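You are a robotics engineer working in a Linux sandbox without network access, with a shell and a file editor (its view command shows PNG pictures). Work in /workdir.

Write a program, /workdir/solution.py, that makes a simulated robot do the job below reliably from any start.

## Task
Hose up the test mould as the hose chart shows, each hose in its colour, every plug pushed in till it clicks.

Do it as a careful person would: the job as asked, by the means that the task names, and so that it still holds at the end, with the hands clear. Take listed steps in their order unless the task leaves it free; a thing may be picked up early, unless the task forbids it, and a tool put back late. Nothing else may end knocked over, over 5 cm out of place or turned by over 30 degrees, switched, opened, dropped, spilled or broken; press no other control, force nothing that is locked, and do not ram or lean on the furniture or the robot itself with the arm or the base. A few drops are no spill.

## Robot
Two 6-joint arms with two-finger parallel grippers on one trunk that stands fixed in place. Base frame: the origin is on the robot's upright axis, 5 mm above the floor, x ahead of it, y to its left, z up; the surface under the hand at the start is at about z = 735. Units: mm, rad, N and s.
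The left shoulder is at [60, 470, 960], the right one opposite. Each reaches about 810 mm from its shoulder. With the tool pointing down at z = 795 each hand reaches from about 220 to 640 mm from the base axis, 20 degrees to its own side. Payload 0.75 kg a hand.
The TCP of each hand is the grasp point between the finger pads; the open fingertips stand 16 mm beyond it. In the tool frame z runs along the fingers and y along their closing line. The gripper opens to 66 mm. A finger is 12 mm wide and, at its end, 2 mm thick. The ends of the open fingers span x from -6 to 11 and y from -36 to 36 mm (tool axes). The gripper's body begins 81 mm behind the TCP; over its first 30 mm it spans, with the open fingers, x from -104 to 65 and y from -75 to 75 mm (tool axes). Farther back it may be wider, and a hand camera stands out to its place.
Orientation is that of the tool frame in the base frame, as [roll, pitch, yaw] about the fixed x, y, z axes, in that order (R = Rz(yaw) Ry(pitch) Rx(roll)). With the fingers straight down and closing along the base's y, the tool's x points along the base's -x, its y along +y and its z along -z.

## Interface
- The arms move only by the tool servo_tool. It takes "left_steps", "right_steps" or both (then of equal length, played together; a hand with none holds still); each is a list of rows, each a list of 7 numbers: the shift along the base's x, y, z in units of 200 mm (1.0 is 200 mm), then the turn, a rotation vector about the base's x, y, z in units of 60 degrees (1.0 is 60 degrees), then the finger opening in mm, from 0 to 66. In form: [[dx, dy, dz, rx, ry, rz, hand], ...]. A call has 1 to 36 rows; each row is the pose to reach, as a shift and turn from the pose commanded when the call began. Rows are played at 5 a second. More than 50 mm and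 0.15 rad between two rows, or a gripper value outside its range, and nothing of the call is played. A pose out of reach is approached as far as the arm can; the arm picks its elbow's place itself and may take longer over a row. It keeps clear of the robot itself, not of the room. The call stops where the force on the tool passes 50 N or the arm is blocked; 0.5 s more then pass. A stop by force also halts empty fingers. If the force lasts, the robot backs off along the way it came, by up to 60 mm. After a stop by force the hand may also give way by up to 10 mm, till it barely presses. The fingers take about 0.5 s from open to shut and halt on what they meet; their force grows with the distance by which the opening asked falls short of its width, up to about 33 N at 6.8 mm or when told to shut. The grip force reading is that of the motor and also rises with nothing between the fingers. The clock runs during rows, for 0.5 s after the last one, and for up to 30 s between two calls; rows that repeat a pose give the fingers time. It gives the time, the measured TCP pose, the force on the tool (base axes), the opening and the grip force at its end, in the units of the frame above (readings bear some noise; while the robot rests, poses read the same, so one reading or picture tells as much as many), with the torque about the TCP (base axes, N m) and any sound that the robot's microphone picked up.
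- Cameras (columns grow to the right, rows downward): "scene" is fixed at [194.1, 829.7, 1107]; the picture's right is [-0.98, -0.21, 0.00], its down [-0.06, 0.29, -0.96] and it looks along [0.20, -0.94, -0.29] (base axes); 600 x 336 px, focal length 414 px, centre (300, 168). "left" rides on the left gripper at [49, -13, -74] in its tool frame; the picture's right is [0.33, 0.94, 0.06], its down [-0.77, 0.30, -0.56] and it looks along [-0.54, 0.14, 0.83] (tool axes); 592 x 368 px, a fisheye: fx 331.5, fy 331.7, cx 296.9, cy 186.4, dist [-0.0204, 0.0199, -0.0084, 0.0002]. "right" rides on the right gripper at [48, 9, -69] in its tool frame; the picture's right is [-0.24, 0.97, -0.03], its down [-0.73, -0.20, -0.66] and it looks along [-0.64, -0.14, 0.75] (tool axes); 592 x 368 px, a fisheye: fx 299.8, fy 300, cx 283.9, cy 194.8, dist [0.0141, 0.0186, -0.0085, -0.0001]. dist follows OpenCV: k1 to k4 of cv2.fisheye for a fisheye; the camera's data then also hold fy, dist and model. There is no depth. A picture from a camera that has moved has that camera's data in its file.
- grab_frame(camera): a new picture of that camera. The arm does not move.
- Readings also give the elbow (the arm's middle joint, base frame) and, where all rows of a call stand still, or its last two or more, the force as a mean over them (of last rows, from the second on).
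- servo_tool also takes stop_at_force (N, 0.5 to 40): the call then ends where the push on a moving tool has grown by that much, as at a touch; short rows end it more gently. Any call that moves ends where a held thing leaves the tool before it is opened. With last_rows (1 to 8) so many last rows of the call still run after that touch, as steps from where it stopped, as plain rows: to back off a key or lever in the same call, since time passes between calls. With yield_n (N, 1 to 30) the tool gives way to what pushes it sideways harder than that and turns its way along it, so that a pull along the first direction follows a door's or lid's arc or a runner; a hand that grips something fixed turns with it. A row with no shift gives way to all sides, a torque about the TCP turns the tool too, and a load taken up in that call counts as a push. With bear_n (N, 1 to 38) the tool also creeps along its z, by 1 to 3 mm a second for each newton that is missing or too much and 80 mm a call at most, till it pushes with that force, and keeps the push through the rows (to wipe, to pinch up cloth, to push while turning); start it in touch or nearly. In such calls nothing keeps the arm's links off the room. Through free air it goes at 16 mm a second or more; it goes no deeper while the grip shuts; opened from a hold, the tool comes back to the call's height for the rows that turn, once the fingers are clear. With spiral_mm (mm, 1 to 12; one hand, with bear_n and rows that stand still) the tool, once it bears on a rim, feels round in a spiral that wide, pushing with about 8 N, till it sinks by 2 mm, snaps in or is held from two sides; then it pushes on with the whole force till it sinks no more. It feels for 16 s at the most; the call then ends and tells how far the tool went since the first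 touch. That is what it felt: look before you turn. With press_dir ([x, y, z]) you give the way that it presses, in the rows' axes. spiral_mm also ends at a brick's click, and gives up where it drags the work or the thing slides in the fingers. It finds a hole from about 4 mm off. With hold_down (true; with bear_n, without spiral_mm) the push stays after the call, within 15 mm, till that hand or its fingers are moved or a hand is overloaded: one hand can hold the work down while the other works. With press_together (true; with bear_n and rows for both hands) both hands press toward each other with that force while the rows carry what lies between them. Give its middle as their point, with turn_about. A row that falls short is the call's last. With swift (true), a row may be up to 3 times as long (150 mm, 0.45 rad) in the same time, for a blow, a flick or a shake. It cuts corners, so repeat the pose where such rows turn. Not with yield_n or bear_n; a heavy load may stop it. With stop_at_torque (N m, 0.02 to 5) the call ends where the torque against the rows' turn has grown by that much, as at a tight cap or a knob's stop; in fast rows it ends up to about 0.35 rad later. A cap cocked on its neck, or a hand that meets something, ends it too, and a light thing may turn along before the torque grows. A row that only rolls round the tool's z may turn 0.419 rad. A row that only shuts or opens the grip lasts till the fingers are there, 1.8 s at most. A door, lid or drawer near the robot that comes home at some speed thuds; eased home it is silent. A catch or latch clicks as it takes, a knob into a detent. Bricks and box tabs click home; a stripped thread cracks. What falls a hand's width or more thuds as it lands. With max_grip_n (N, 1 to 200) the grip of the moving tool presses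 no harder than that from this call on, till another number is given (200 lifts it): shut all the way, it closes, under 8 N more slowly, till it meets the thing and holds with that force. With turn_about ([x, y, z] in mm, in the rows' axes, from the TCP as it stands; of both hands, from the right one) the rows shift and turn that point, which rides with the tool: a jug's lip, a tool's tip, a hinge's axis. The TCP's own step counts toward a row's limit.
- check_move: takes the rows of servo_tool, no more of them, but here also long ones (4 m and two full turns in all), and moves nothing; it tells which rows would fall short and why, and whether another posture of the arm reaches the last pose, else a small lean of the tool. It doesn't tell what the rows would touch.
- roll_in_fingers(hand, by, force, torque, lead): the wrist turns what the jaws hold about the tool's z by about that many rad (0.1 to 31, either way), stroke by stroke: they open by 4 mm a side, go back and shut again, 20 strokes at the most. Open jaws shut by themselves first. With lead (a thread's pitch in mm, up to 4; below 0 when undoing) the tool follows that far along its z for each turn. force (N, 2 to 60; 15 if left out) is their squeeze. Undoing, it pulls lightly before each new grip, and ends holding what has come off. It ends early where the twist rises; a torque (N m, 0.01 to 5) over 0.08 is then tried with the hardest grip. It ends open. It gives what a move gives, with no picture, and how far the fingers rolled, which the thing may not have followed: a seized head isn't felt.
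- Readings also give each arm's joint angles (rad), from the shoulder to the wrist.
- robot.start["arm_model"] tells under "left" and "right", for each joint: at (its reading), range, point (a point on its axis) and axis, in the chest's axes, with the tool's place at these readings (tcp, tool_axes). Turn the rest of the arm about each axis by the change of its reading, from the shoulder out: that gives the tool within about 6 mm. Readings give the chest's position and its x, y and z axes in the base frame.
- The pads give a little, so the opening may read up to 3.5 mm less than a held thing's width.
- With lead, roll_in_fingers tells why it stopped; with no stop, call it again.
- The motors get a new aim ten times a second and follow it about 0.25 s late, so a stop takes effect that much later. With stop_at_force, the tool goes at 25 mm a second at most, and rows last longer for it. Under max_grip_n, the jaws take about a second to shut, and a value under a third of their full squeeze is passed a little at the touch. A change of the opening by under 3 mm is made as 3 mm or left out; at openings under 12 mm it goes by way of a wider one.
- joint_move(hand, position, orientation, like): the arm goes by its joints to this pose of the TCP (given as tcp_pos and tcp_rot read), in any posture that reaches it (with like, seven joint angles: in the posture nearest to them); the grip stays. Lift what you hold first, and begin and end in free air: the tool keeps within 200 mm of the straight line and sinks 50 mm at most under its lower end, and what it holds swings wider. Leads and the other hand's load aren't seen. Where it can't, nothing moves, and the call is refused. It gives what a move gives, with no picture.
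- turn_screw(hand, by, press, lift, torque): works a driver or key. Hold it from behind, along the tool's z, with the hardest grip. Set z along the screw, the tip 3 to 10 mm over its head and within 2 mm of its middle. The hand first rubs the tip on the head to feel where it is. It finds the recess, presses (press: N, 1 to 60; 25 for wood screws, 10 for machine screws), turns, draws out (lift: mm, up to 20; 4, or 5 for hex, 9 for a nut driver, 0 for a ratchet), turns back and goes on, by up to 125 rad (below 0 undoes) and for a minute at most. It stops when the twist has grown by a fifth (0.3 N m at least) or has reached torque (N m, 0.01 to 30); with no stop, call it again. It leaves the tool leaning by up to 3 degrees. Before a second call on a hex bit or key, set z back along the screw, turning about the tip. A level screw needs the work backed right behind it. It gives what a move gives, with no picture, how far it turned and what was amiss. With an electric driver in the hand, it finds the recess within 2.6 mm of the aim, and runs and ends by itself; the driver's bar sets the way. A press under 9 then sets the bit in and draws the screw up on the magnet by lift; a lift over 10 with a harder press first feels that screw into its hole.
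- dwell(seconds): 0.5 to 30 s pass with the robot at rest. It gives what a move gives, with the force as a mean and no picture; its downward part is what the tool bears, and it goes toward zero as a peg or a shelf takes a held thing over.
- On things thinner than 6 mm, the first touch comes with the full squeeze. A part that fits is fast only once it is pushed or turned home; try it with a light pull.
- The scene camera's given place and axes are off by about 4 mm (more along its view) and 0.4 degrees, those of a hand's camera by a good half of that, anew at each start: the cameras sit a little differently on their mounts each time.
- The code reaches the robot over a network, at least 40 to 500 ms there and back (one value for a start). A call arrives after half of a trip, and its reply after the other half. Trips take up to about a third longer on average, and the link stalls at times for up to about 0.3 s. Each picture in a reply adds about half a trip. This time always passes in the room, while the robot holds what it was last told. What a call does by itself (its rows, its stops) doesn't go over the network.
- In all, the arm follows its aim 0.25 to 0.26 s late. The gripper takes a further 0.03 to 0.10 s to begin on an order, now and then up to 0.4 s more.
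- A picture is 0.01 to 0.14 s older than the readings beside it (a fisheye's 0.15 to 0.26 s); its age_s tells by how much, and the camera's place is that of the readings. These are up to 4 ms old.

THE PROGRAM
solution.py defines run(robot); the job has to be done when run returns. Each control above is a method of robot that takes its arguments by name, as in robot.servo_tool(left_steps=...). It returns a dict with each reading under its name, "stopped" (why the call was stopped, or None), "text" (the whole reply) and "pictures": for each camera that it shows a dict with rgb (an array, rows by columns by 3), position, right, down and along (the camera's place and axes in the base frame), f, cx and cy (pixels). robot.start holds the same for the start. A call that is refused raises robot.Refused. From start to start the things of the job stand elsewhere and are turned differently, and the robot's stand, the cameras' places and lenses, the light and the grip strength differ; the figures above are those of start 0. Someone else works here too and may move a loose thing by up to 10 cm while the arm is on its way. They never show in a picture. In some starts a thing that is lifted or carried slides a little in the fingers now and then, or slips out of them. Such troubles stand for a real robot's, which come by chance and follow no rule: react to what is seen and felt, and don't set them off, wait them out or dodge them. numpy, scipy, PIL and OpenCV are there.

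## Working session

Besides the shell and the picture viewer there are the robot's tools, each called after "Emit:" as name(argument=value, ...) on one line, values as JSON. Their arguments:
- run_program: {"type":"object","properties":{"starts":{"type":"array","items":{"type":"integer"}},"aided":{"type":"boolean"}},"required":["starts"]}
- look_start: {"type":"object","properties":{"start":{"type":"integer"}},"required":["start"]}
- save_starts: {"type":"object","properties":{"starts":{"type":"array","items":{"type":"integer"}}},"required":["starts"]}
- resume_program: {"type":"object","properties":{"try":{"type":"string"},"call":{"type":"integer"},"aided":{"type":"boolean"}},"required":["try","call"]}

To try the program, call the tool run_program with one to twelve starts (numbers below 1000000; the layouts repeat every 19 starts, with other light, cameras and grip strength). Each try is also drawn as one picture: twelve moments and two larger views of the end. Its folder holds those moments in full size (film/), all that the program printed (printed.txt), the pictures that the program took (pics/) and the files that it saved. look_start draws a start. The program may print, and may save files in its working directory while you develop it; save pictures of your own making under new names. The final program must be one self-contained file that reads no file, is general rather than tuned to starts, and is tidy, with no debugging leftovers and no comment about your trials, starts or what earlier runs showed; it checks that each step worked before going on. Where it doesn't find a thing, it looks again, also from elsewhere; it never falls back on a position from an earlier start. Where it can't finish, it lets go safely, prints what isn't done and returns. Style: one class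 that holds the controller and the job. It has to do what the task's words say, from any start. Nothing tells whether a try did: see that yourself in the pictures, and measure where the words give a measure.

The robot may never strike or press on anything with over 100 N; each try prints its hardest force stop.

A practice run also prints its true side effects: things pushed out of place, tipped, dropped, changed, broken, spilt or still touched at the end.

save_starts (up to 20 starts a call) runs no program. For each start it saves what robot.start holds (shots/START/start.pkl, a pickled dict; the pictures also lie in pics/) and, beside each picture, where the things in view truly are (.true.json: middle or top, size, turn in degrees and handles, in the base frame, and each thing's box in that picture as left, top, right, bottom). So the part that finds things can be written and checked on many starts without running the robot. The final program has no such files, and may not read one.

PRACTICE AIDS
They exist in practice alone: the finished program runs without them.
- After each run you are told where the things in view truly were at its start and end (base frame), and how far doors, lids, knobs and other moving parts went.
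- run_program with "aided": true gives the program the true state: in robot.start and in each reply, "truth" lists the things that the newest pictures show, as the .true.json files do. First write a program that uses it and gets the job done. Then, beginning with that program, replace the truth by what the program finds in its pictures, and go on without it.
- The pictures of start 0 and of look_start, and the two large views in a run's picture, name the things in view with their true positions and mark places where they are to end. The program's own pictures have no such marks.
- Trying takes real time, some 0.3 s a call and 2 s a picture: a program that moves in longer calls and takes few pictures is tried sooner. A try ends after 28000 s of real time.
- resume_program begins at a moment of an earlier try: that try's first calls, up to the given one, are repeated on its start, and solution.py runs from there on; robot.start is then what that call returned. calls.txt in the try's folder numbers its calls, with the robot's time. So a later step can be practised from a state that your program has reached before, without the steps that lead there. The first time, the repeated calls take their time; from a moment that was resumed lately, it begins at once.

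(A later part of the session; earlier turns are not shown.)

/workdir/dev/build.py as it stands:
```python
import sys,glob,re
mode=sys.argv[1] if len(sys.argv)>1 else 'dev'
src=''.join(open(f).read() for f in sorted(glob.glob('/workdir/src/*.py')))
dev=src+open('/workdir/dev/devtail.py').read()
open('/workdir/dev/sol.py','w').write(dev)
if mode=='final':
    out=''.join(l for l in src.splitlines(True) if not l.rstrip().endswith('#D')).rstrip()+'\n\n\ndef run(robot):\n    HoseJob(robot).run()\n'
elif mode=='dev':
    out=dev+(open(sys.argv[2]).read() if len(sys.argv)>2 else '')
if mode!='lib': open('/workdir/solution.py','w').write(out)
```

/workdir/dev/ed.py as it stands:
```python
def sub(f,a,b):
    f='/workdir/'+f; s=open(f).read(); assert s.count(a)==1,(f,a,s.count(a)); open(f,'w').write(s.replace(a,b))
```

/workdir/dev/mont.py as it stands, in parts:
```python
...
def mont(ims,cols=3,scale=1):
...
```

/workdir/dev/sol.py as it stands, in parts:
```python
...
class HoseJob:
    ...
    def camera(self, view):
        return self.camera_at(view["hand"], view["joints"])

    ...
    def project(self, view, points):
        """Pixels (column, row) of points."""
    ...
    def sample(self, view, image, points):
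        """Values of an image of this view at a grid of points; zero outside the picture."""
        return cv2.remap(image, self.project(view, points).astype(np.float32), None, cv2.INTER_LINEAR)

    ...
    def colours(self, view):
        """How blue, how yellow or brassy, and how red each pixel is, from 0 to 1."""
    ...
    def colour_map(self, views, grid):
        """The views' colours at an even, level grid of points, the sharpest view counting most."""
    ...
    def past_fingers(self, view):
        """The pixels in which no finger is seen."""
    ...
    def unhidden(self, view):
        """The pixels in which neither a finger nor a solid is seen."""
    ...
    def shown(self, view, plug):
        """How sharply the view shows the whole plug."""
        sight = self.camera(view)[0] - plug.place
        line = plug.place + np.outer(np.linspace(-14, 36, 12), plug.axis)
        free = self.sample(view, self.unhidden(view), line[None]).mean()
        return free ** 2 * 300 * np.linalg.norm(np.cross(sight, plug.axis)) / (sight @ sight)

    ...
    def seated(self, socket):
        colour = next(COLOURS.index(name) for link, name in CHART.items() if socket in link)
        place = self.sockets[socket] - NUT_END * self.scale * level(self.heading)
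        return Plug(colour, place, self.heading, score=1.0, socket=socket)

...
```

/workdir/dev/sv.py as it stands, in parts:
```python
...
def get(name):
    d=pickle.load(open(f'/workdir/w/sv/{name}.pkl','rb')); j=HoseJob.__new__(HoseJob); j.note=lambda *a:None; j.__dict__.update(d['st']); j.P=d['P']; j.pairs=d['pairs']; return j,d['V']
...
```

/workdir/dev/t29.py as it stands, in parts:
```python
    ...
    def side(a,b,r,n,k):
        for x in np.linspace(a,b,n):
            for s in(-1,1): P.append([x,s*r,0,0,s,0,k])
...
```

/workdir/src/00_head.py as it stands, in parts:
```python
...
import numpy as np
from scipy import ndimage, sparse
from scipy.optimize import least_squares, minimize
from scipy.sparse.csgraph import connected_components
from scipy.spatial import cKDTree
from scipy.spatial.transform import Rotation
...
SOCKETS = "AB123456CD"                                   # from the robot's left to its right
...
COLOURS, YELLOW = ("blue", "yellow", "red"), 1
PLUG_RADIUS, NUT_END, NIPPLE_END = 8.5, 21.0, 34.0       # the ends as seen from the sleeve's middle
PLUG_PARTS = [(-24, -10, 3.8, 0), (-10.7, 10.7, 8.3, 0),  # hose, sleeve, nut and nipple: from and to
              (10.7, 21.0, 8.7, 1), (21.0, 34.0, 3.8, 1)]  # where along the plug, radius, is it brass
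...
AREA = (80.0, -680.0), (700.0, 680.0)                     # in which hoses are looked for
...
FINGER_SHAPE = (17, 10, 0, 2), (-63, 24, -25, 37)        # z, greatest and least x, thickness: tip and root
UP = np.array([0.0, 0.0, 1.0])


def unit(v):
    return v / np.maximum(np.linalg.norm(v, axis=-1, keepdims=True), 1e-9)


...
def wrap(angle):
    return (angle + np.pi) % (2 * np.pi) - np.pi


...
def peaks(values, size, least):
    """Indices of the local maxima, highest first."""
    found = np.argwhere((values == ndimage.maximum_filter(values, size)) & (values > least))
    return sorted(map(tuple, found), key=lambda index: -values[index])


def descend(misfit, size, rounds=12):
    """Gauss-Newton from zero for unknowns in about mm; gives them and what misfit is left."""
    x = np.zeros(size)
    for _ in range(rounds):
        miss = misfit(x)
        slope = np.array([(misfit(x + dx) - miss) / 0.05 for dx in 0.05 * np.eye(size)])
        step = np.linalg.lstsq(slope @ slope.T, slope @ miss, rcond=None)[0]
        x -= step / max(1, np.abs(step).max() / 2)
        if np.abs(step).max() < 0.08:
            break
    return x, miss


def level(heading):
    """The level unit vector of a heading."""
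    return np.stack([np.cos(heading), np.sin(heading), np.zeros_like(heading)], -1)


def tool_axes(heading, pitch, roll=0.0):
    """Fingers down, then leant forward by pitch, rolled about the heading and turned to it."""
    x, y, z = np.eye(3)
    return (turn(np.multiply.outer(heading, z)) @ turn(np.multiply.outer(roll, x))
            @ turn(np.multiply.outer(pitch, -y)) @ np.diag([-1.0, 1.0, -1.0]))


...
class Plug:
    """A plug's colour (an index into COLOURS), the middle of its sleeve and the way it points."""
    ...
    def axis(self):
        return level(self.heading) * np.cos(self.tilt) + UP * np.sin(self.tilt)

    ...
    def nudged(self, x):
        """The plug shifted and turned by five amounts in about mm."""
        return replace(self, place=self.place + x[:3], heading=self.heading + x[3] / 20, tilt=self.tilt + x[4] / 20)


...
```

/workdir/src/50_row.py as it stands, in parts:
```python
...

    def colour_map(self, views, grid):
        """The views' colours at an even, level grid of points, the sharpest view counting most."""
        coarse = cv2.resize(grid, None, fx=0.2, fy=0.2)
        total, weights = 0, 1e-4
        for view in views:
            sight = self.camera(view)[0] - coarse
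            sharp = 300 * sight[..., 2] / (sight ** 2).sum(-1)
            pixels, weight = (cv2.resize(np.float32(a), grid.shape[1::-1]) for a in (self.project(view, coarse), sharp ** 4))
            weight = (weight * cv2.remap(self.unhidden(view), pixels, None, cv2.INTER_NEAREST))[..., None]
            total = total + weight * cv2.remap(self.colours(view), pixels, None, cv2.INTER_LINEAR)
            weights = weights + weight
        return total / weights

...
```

```bash
cd /workdir && cp -r src w/src_v14 && python3 - <<'E'
import sys; sys.path.insert(0,'dev')
from ed import sub
print(open('dev/ed.py').read())
E
cat > src/60_plugs.py <<'E'

    # ---------------------------------------------------------------- plugs

    def spot_plugs(self, view):
        """What may be plugs in a view from above, by their colours, as if they lay on the table."""
        middle = self.camera(view)[0][1]
        x, y = np.mgrid[AREA[0][0]:AREA[1][0]:1.0, middle - 280:middle + 280:1.0]
        grid = np.dstack([x, y, np.full_like(x, self.table + PLUG_RADIUS + 1)])
        shares = self.colour_map([view], grid)
        headings = np.radians(np.arange(-180, 180, 8))
        plugs = []
        for colour in range(3):
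            thick = cv2.GaussianBlur(shares[..., colour], (0, 0), 4.5 * self.scale)
            spots = 2 * np.argwhere((thick > 0.62)[::2, ::2])

            def cover(share, alongs, offs):
                local = self.scale * np.add.outer(alongs, 1j * np.outer([-1, 1], offs)).ravel()
                at = (spots @ [1, 1j])[:, None, None] + np.outer(np.exp(1j * headings), local)
                return ndimage.map_coordinates(shares[..., share], [at.real, at.imag], order=0).mean(-1)

            sleeve = cover(colour, [-7, 0, 8], [5.5]) * (1 - 0.5 * cover(colour, [-17], [8]))
            brass = np.sqrt((cover(YELLOW, [16], [1.5, 6]) + 0.1) * (0.8 * cover(YELLOW, [25, 30], [1]) + 0.2))
            score = sleeve * brass * (1 - 0.5 * cover(YELLOW, [30], [9])) * (1 - 0.7 * cover(YELLOW, [41], [1, 4]))
            best, heading = np.zeros((2, *x.shape))
            best[tuple(spots.T)], heading[tuple(spots.T)] = score.max(1), headings[score.argmax(1)]
            plugs += [Plug(colour, grid[p], heading[p], score=best[p]) for p in peaks(best, 15, 0.25)]
        return plugs

    def match_outline(self, view, colour, places, ways, gap):
        """How clearly the view shows the edges of a plug of this colour, for each place and way it points."""
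        if "tones" not in view:
            tones = np.sqrt(cv2.GaussianBlur(view["rgb"].astype(np.float32), (0, 0), 0.8))
            view["tones"] = np.dstack([tones, self.colours(view)]).astype(np.float32)
        sight = self.camera(view)[0] - places
        across = unit(np.cross(sight, ways))
        frames = np.stack([ways, across, np.cross(ways, across)], 1)
        gap = max(gap, 1.15 * np.linalg.norm(sight[0]) / view["f"])
        inside, outside = (self.sample(view, view["tones"], places[:, None] + (self.scale * OUTLINE[:, :3] + g * OUTLINE[:, 3:6]) @ frames)
                           for g in (-gap, gap))
        fitting = np.where(OUTLINE[:, 6], 0.5 + 0.5 * inside[..., 3 + YELLOW], inside[..., 3 + colour])
        return np.mean(fitting * np.tanh(np.linalg.norm((inside - outside)[..., :3], axis=-1) / 5), axis=1)

    def fit_plug(self, plug, views, spread, frame=BASE, size=1200):
        """The pose near the plug's that best fits the views, found by breeding the best of many guesses."""
        pos, axes = frame
        dice = np.random.default_rng(0)
        guesses = dice.normal(size=(4 * size, 5)) * spread
        for gap in np.geomspace(1.5, 0.35, 9):
            places, ways = plug.place + guesses[:, :3], direction(*(guesses[:, 3:] / LEVER + [plug.heading, plug.tilt]).T)
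            scores = np.mean([self.match_outline(v, plug.colour, pos + places @ axes.T, ways @ axes.T, gap) for v in views], axis=0)
            best = guesses[np.argsort(0.002 * ((guesses / spread) ** 2).sum(1) - scores)[:size // 30]]
            a, b, c = dice.choice(best, (3, size))
            guesses = a + 0.6 * (b - c) + 0.1 * gap * dice.normal(size=(size, 5))
        return replace(plug.nudged(best.mean(0)), score=scores.max())

    def shown(self, view, plug):
        """How sharply the view shows the whole plug."""
        sight = self.camera(view)[0] - plug.place
        line = plug.place + np.outer(np.linspace(-14, 36, 12), plug.axis)
        free = self.sample(view, self.past_fingers(view), line[None]).mean()
        return free ** 2 * np.linalg.norm(np.cross(sight, plug.axis)) / (sight @ sight)

    def place_plug(self, spot, view, views):
        """Fit a plug that is spotted in one view to the sharpest ones, at whatever height it is."""
        sight = self.camera(view)[0] - spot.place
        heights = np.arange(0, 48, 3)
        places = spot.place + np.outer(heights, sight / sight[2])
        views = sorted(views, key=lambda v: -self.shown(v, spot))[:3]
        scores = np.mean([self.match_outline(v, spot.colour, places, np.tile(spot.axis, (len(places), 1)), 3) for v in views], axis=0)
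        return self.fit_plug(replace(spot, place=places[np.argmax(scores - 0.002 * heights)]), views, (2, 2, 3, 2, 1), size=300)

    def find_plugs(self, views):
        """The loose plugs, the clearest first."""
        spots = sorted(((spot, view) for view in views for spot in self.spot_plugs(view)), key=lambda pair: -pair[0].score)
        tried, plugs = [], []
        for spot, view in spots:
            if len(tried) < 30 and not any(map(spot.overlaps, tried + plugs)):
                tried.append(spot)
                plugs.append(self.place_plug(spot, view, views))
                plugs[-1].spot = spot.score  #D
        plugs.sort(key=lambda plug: -plug.score)
        return [plug for n, plug in enumerate(plugs) if not any(map(plug.overlaps, plugs[:n]))]
E
python3 - <<'E'
import re
p='/workdir/src/00_head.py'; s=open(p).read()
a=s.index('PLUG_PARTS ='); b=s.index('AREA =')
s=s[:a]+"LEVER = 20.0                                             # a plug's turns are counted in mm at this radius\n"+s[b:]
a=s.index('def descend'); b=s.index('def level')
s=s[:a]+s[b:]
s=s.replace('''def tool_axes(''','''def direction(heading, tilt):
    return level(heading) * np.cos(tilt)[..., None] + UP * np.sin(tilt)[..., None]


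def plug_outline():
    """A plug's edges as seen from its side. Each row: the point (along, across, toward the eye), the way out, is it brass."""
    rows = [[x, side * radius, 0, 0, side, 0, brass] for side in (-1, 1)
            for back, front, count, radius, brass in ((-26, -20, 3, 3.65, 0), (-9, 8, 7, 8.1, 0), (13, 19, 2, 9.2, 1))
            for x in np.linspace(back, front, count)]
    for x, radius, angles, brass in ((-10.7, 8.1, np.r_[95:146:10, 215:266:10], 0), (10.7, 8.1, np.r_[-65:66:10], 0),
                                     (33.3, 3.7, np.r_[-60:61:24], 1)):
        rows += [[x, radius * y, radius * z, 0.7 * np.copysign(z, x), y, 0.7 * z, brass] for z, y, _ in level(np.radians(angles))]
    rows += [[20.8, side * y, z, 0.5, side * out, 0.5, 1] for side in (-1, 1) for y, z, out in ((3.2, 8, 0), (5.4, 6.6, 0.7), (7.5, 2.9, 0.7))]
    return np.array(rows)


OUTLINE = plug_outline()


def tool_axes(''')
s=s.replace("return level(self.heading) * np.cos(self.tilt) + UP * np.sin(self.tilt)","return direction(self.heading, self.tilt)")
s=s.replace('''x[3] / 20, tilt=self.tilt + x[4] / 20)
''','''x[3] / LEVER, tilt=self.tilt + x[4] / LEVER)

    def overlaps(self, other):
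        apart = self.place - other.place + 6 * (self.axis - other.axis)
        return self.colour == other.colour and np.linalg.norm(apart * [1, 1, 0.5]) < 10
''')
s=s.replace("UP = np.array([0.0, 0.0, 1.0])\n","UP = np.array([0.0, 0.0, 1.0])\nBASE = np.zeros(3), np.eye(3)\n")
s=s.replace("from scipy import ndimage, sparse","from scipy import ndimage").replace("from scipy.sparse.csgraph import connected_components\n","")
open(p,'w').write(s)
E
python3 dev/build.py lib
cat > dev/t34.py <<'E'
"""plug detection over the survey samples"""
from sv import *
from multiprocessing import Pool
names=sorted(os.path.basename(p)[:-4] for p in glob.glob('w/sv/*.pkl'))
def one(n):
    j,V=get(n); t0=time.time(); C=j.find_plugs(V); t=time.time()-t0; T=[]; used=set()
    for p in j.P:
        c=min([c for c in C if c.colour==p.colour],key=lambda c:np.linalg.norm(c.place-p.place),default=None)
        ok=c is not None and np.linalg.norm((c.place-p.place)[:2])<(14 if n[:3]=='000' else 9) and abs(wrap(c.heading-p.heading))<.5
        if ok: used.add(c)
        if not p.socket: T.append((n,p.colour,ok,*(np.r_[c.place-p.place,np.degrees(wrap(c.heading-p.heading)),c.score,c.spot] if ok else np.r_[p.place,0,0,0])))
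    return T,[(n,c.colour,*c.place[:2].round(),round(c.place[2]-j.table),round(c.score,2),round(c.spot,2)) for c in C if c not in used],t
if __name__=='__main__':
    R=Pool(2).map(one,names[::int(sys.argv[1])] if len(sys.argv)>1 else names); T=sum((r[0] for r in R),[]); F=sum((r[1] for r in R),[])
    print('time',np.mean([r[2] for r in R]),'true',len(T),'false',len(F))
    print('missed',[(t[0],t[1],round(t[3]),round(t[4])) for t in T if not t[2]])
    A=np.array([t[3:] for t in T if t[2] and t[0][:3]!='000']); print(np.percentile(A,[0,1,5,50,95,99,100],0))
    for c in range(3):
        B=np.array([f[-2:] for f in F if f[1]==c]).reshape(-1,2); print(c,len(B),len(B) and np.percentile(B,[50,90,99,100],0).T)
    print(*sorted(F,key=lambda f:-f[-2])[:14],sep='\n')
E
time python3 dev/t34.py
```

```text
def sub(f,a,b):
    f='/workdir/'+f; s=open(f).read(); assert s.count(a)==1,(f,a,s.count(a)); open(f,'w').write(s.replace(a,b))

time 4.199409147409292 true 824 false 2940
missed [('000_start0_0', 1, 419, 12), ('000_start12_0', 1, 397, -12), ('000_start3_0', 0, 539, 119), ('008_start0_388', 1, 372, -77), ('008_start0_747', 0, 486, 29), ('008_start5_217', 1, 381, -28), ('008_start5_282', 1, 443, -118), ('008_start5_282', 2, 410, -114), ('008_start5_313', 2, 410, -114), ('008_start5_376', 1, 381, -28), ('008_start5_503', 1, 381, -28), ('008_start5_563', 1, 381, -28), ('008_start5_563', 1, 447, -118), ('008_start5_632', 1, 380, -22), ('008_start5_632', 1, 447, -118), ('008_start5_689', 1, 380, -22), ('008_start5_689', 1, 445, -128), ('008_start5_710', 1, 380, -22), ('008_start5_710', 1, 445, -128), ('008_start5_778', 1, 380, -22), ('008_start5_778', 1, 445, -128), ('008_start5_838', 1, 380, -22), ('008_start5_838', 1, 445, -128), ('008_start5_910', 1, 380, -22), ('008_start5_910',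 1, 445, -128), ('014_start13_257', 2, 368, -55), ('014_start13_257', 2, 360, -80), ('014_start13_298', 2, 368, -55), ('014_start13_339', 2, 368, -55), ('014_start13_339', 2, 360, -80), ('014_start13_383', 2, 368, -55), ('014_start13_383', 2, 360, -80), ('014_start13_524', 2, 360, -79), ('014_start13_547', 2, 365, -62), ('014_start13_547', 2, 356, -89), ('014_start13_588', 2, 356, -89), ('014_start8_647', 0, 505, 271), ('014_start8_690', 0, 505, 271)]
[[-6.4  -3.26 -7.38 -4.45  0.13  0.45]
 [-3.12 -2.16 -4.88 -2.36  0.15  0.59]
 [-2.43 -1.72 -4.31 -1.72  0.17  0.77]
 [ 0.43  0.04 -1.26 -0.15  0.33  1.04]
 [ 4.12  2.26  2.17  1.45  0.51  1.05]
 [ 4.86  2.57  3.44  6.66  0.58  1.05]
 [ 5.86  3.03  3.82 20.71  0.61  1.05]]
0 70 [[0.11 0.17 0.27 0.28]
 [0.46 0.55 0.67 0.68]]
1 2671 [[0.18 0.29 0.36 0.54]
 [0.62 0.83 1.03 1.05]]
2 199 [[0.14 0.21 0.27 0.28]
 [0.53 0.66 0.85 0.89]]
('008_start5_689', 1, 381.0, -20.0, 9, 0.54, 0.78)
('008_start5_838', 1, 381.0, -20.0, 8, 0.49, 1.03)
('000_start12_0', 1, 395.0, -11.0, 10, 0.48, 1.05)
('008_start5_778', 1, 381.0, -20.0, 8, 0.48, 1.03)
('008_start5_710', 1, 381.0, -20.0, 9, 0.47, 0.97)
('008_start0_388', 1, 376.0, -71.0, 9, 0.45, 1.05)
('008_start5_632', 1, 380.0, -22.0, 8, 0.43, 1.01)
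('008_start5_689', 1, 380.0, -22.0, 8, 0.43, 1.02)
('008_start5_910', 1, 385.0, -17.0, 10, 0.42, 0.69)
('008_start5_217', 1, 384.0, -25.0, 10, 0.41, 0.64)
('014_start14_414', 1, 553.0, 692.0, 1, 0.41, 0.76)
('008_start5_376', 1, 272.0, -107.0, 6, 0.39, 0.53)
('014_start14_56', 1, 387.0, 8.0, 12, 0.39, 0.88)
('014_start14_56', 1, 552.0, 688.0, 4, 0.38, 0.76)
real	4m43.370s
user	8m59.284s
sys	0m2.629s
```

```bash
cd /workdir && cat > dev/t35.py <<'E'
from sv import *
I=[]
for name in sys.argv[1:]:
    j,V=get(name)
    for v in [V[0],V[3],V[2]]:
        im=v['rgb'][...,::-1].copy(); im[j.unhidden(v)==0]//=2
        for p in j.spot_plugs(v):
            a,b=j.project(v,np.array([p.place,p.place+50*p.axis])).astype(int).tolist(); cv2.line(im,a,b,(0,0,0)); cv2.putText(im,'%d'%(p.score*100),b,0,.35,[(255,0,0),(255,255,255),(0,0,255)][p.colour])
        I.append(im)
cv2.imwrite('w/a.png',mont(I,3))
E
python3 dev/t35.py 000_start12_0 008_start5_632 014_start13_257 014_start8_690
```

```text
(no output)
```

View /workdir/w/a.png

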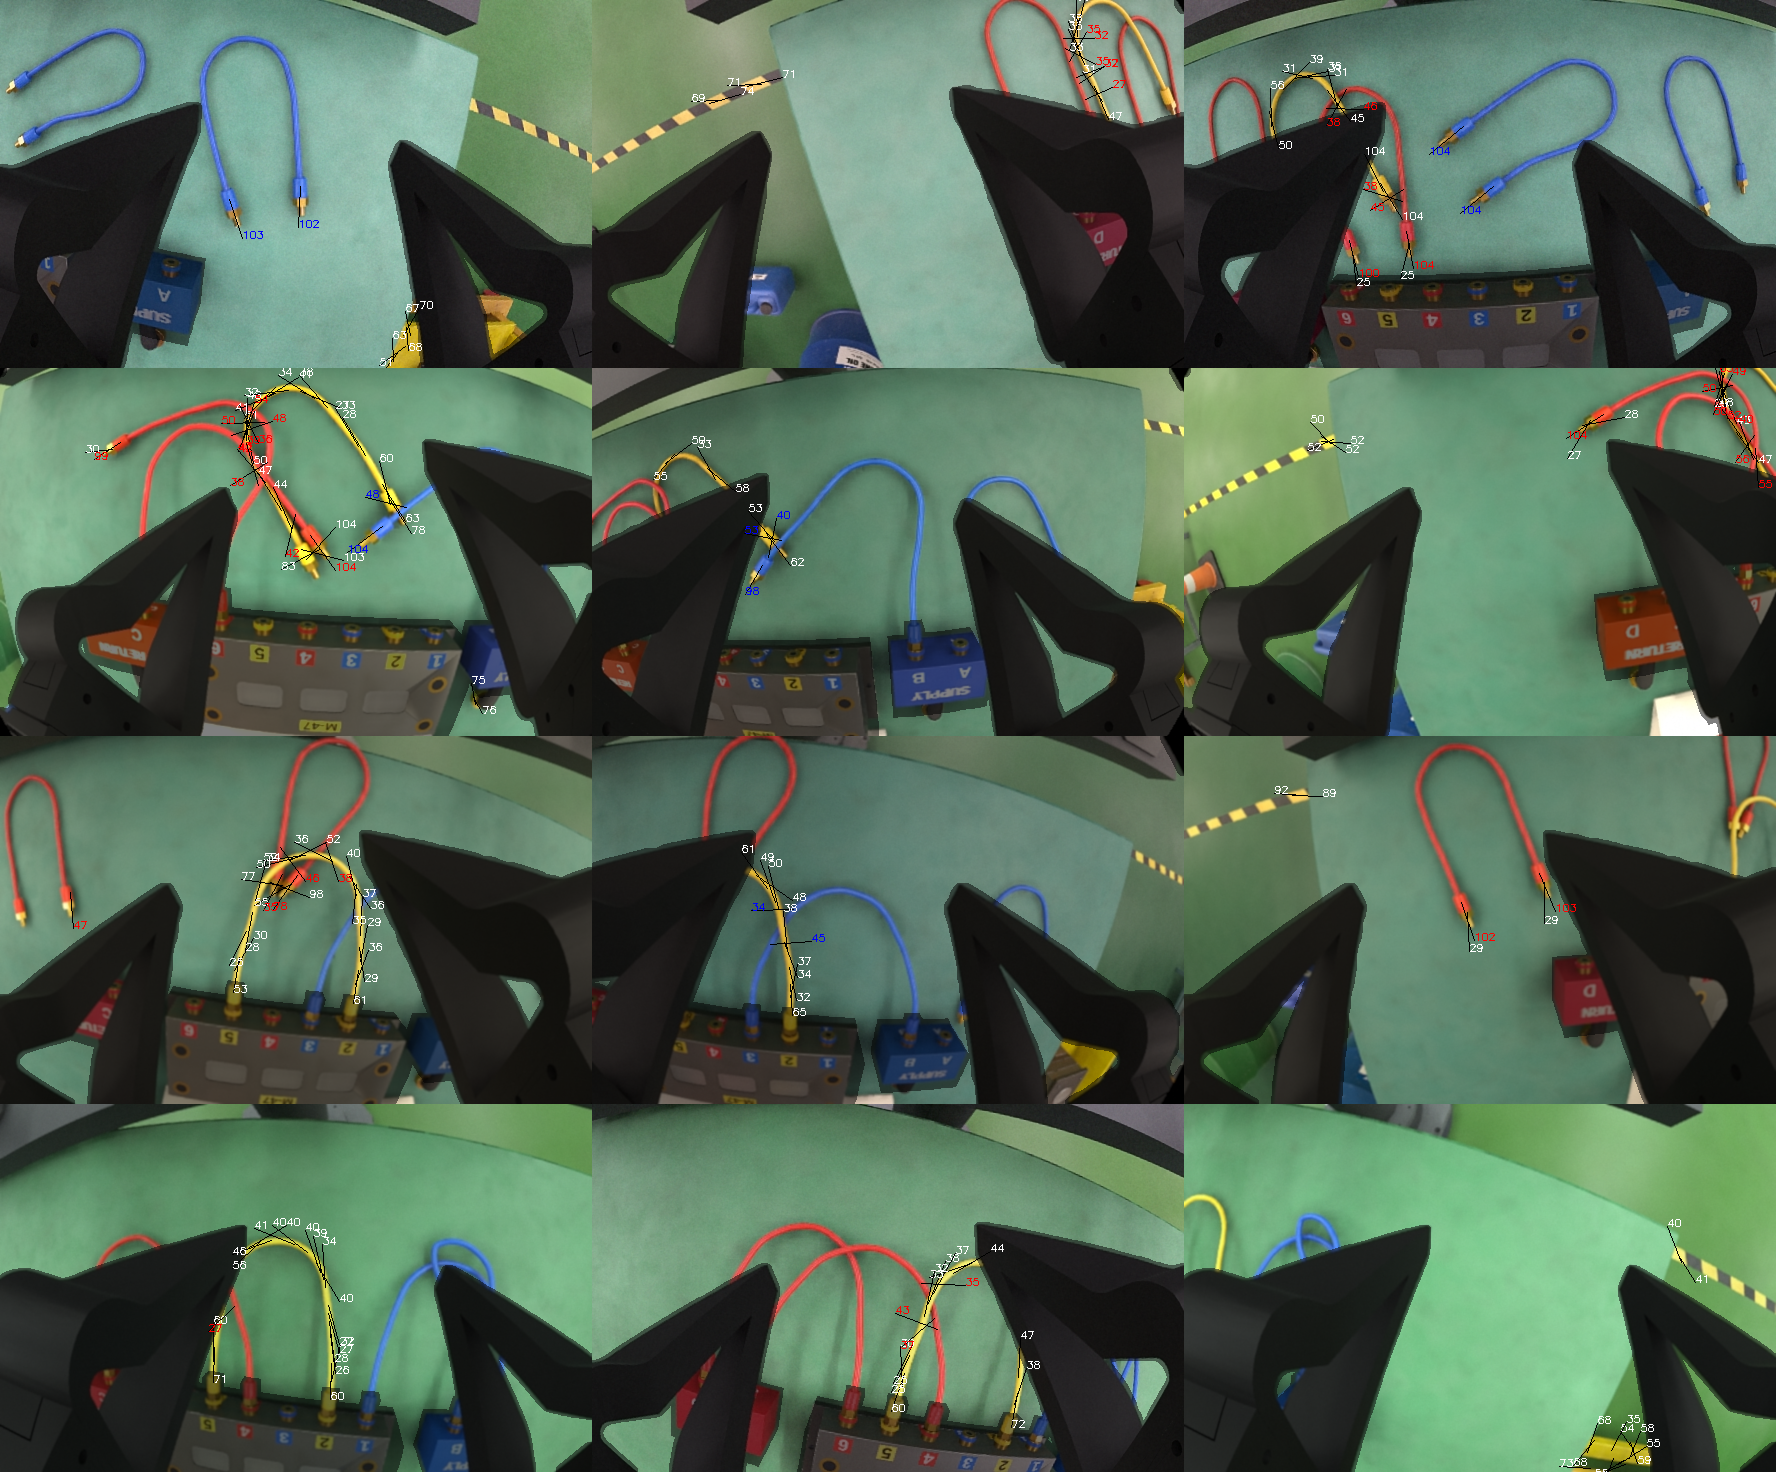

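```bash
cd /workdir && python3 - <<'E'
import sys; sys.path.insert(0,'dev')
from ed import sub
sub('src/50_row.py','def colour_map(self, views, grid):','def colour_map(self, views, grid, unseen=0.0, favour=4):')
sub('src/50_row.py','total, weights = 0, 1e-4','total, weights = 1e-4 * unseen, 1e-4')
sub('src/50_row.py','sharp ** 4','sharp ** favour')
s=open('src/60_plugs.py').read()
a=s.index('    def spot_plugs'); b=s.index('    def match_outline')
s=s[:a]+'''    def spot_plugs(self, colour, shares, grid):
        """What may be plugs of a colour in a map of the table with a point for each mm."""
        headings = np.radians(np.arange(-180, 180, 8))
        spots = 2 * np.argwhere(cv2.GaussianBlur(shares[..., colour], (0, 0), 4.5 * self.scale)[::2, ::2] > 0.64)

        def cover(share, alongs, offs):
            local = self.scale * np.add.outer(alongs, 1j * np.outer([-1, 1], offs)).ravel()
            at = (spots @ [1, 1j])[:, None, None] + np.outer(np.exp(1j * headings), local)
            return ndimage.map_coordinates(shares[..., share], [at.real, at.imag], order=0, mode="nearest").mean(-1)

        sleeve = cover(colour, [-7, 0, 8], [4.5, 6.5]) * cover(colour, [-17, -24], [1]) * (1 - 0.5 * cover(colour, [-17], [8]))
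        brass = np.sqrt((cover(YELLOW, [16], [1.5, 6]) + 0.1) * (cover(YELLOW, [25, 30], [1]) + 0.1)) / 1.1
        score = sleeve * brass * (1 - 0.4 * cover(YELLOW, [30], [9])) * (1 - 0.6 * (colour == YELLOW) * cover(YELLOW, [41], [1, 4]))
        best, heading = np.zeros((2, *grid.shape[:2]))
        best[tuple(spots.T)], heading[tuple(spots.T)] = score.max(1), headings[score.argmax(1)]
        return [Plug(colour, grid[p], heading[p], score=best[p]) for p in peaks(best, 15, 0.25)]

'''+s[b:]
a=s.index('    def place_plug')
s=s[:a]+'''    def place_plug(self, spot, view, views):
        """Fit a plug that is spotted in one view to the sharpest ones, at whatever height it is."""
        sight = self.camera(view)[0] - spot.place
        heights = np.arange(0, 48, 3)
        places = spot.place + np.outer(heights, sight / sight[2])
        sharpness = np.array([self.shown(v, spot) for v in views])
        views = [views[n] for n in np.argsort(-sharpness)[:3] if sharpness[n] >= 0.5 * sharpness.max()]
        scores = np.mean([self.match_outline(v, spot.colour, places, np.tile(spot.axis, (len(places), 1)), 3) for v in views], axis=0)
        plug = self.fit_plug(replace(spot, place=places[np.argmax(scores - 0.003 * heights)]), views, (2, 2, 3, 2, 1), size=300)
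        return replace(plug, score=0.6 * spot.score + plug.score)

    def find_plugs(self, views, colours):
        """What may be loose plugs of these colours, the clearest first. Each view is searched: others may be blocked."""
        x, y = np.mgrid[AREA[0][0]:AREA[1][0], AREA[0][1]:AREA[1][1]]
        grid = np.dstack([x, y, np.full_like(x, self.table + PLUG_RADIUS + 1)])
        blend, spots, plugs = self.colour_map(views, grid), [], []
        for view in views:
            strip = abs(y[0] - self.camera(view)[0][1]) < 220
            shares = self.colour_map([view], grid[:, strip], blend[:, strip])
            spots += [(spot, view) for colour in colours for spot in self.spot_plugs(colour, shares, grid[:, strip])]
        for spot, view in sorted(spots, key=lambda pair: -pair[0].score):
            if sum(plug.colour == spot.colour for plug in plugs) < 12 and not any(map(spot.overlaps, plugs)):
                plugs.append(self.place_plug(spot, view, views))
        plugs.sort(key=lambda plug: -plug.score)
        return [plug for n, plug in enumerate(plugs) if not any(map(plug.overlaps, plugs[:n]))]
'''
open('src/60_plugs.py','w').write(s)
sub('src/00_head.py','''        apart = self.place - other.place + 6 * (self.axis - other.axis)
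        return self.colour == other.colour and np.linalg.norm(apart * [1, 1, 0.5]) < 10''','''        apart = np.linalg.norm((self.place - other.place) * [1, 1, 0.5])
        return self.colour == other.colour and apart < 10 and self.axis @ other.axis > 0.5''')
sub('dev/t34.py','C=j.find_plugs(V)',"C=j.find_plugs(V,{j.seated(s).colour for s in set(SOCKETS)-j.filled})")
sub('dev/t34.py','c.score,c.spot]','c.score,c.score]'); sub('dev/t34.py','round(c.spot,2)','round(np.degrees(c.heading))')
E
python3 dev/build.py lib; time python3 dev/t34.py
```

```text
time 2.253139378474309 true 824 false 1328
missed [('000_start8_0', 1, 370, -1), ('008_start0_747', 0, 486, 29), ('014_start13_257', 2, 360, -80), ('014_start13_298', 2, 360, -80), ('014_start13_339', 2, 360, -80), ('014_start13_383', 2, 368, -55), ('014_start13_383', 2, 360, -80), ('014_start13_422', 2, 360, -79), ('014_start13_524', 2, 360, -79), ('014_start8_56', 1, 366, -1), ('014_start8_647', 0, 505, 271), ('014_start8_690', 0, 505, 271)]
[[ -7.3   -4.55 -11.81  -5.17   0.57   0.57]
 [ -3.23  -2.17  -5.14  -2.53   0.7    0.7 ]
 [ -2.5   -1.67  -4.24  -1.54   0.79   0.79]
 [  0.22   0.05  -0.38  -0.17   1.06   1.06]
 [  3.91   2.27   3.32   1.26   1.2    1.2 ]
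 [  4.71   2.6    4.26   3.33   1.26   1.26]
 [  5.76   3.05   5.13   9.99   1.27   1.27]]
0 58 [[  0.4    0.51   0.58   0.64]
 [-16.   148.3  173.01 177.  ]]
1 1020 [[  0.57   0.67   0.81   1.15]
 [-85.   131.   170.   178.  ]]
2 250 [[  0.44   0.56   0.72   0.82]
 [  1.5  174.1  182.51 183.  ]]
('000_start8_0', 1, 366.0, -1.0, 10, 1.15, -91)
('014_start8_56', 1, 366.0, -1.0, 9, 1.12, -92)
('000_start9_0', 1, 572.0, 618.0, 8, 0.92, -88)
('014_start5_357', 1, 372.0, -37.0, 11, 0.92, 25)
('000_start2_0', 1, 474.0, 640.0, 10, 0.87, -153)
('014_start8_424', 1, 643.0, 619.0, 5, 0.83, -93)
('014_start8_647', 1, 638.0, 627.0, 9, 0.83, -91)
('000_start2_0', 2, 365.0, -287.0, 12, 0.82, -6)
('000_start10_0', 1, 618.0, 577.0, 7, 0.81, 105)
('000_start4_0', 1, 608.0, 620.0, 49, 0.81, 62)
('014_start8_558', 1, 638.0, 628.0, 9, 0.81, -91)
('014_start8_624', 1, 639.0, 627.0, 9, 0.81, -90)
('014_start8_309', 1, 641.0, 627.0, 10, 0.8, -89)
('014_start0_539', 1, 461.0, -94.0, 17, 0.79, 118)
real	2m27.480s
user	4m46.477s
sys	0m4.447s
```

```bash
cd /workdir && cat > dev/t36.py <<'E'
"""crops round a place in all views: t36.py name,x,y ..."""
from sv import *
I=[]
for a in sys.argv[1:]:
    name,x,y=a.split(','); j,V=get(name); p=min(j.P,key=lambda p:np.hypot(p.place[0]-float(x),p.place[1]-float(y))); print(name,p.place,np.degrees(p.heading))
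    for v in sorted(V,key=lambda v:np.linalg.norm(j.camera(v)[0]-p.place))[:3]:
        c=j.project(v,p.place); I.append(cv2.resize(cv2.getRectSubPix(v['rgb'][...,::-1].copy(),(110,110),tuple(c)),None,fx=2.6,fy=2.6,interpolation=cv2.INTER_CUBIC))
cv2.imwrite('w/a.png',mont(I,6))
E
python3 dev/t36.py 014_start8_56,366,-1 014_start13_383,360,-80 014_start8_690,505,271 008_start0_747,486,29
```

```text
014_start8_56 [366.46  -1.4  743.19] 268.0
014_start13_383 [359.64 -80.12 754.61] -10.0
014_start8_690 [505.25 270.96 744.73] 31.0
008_start0_747 [485.81  28.97 750.85] -7.0
```

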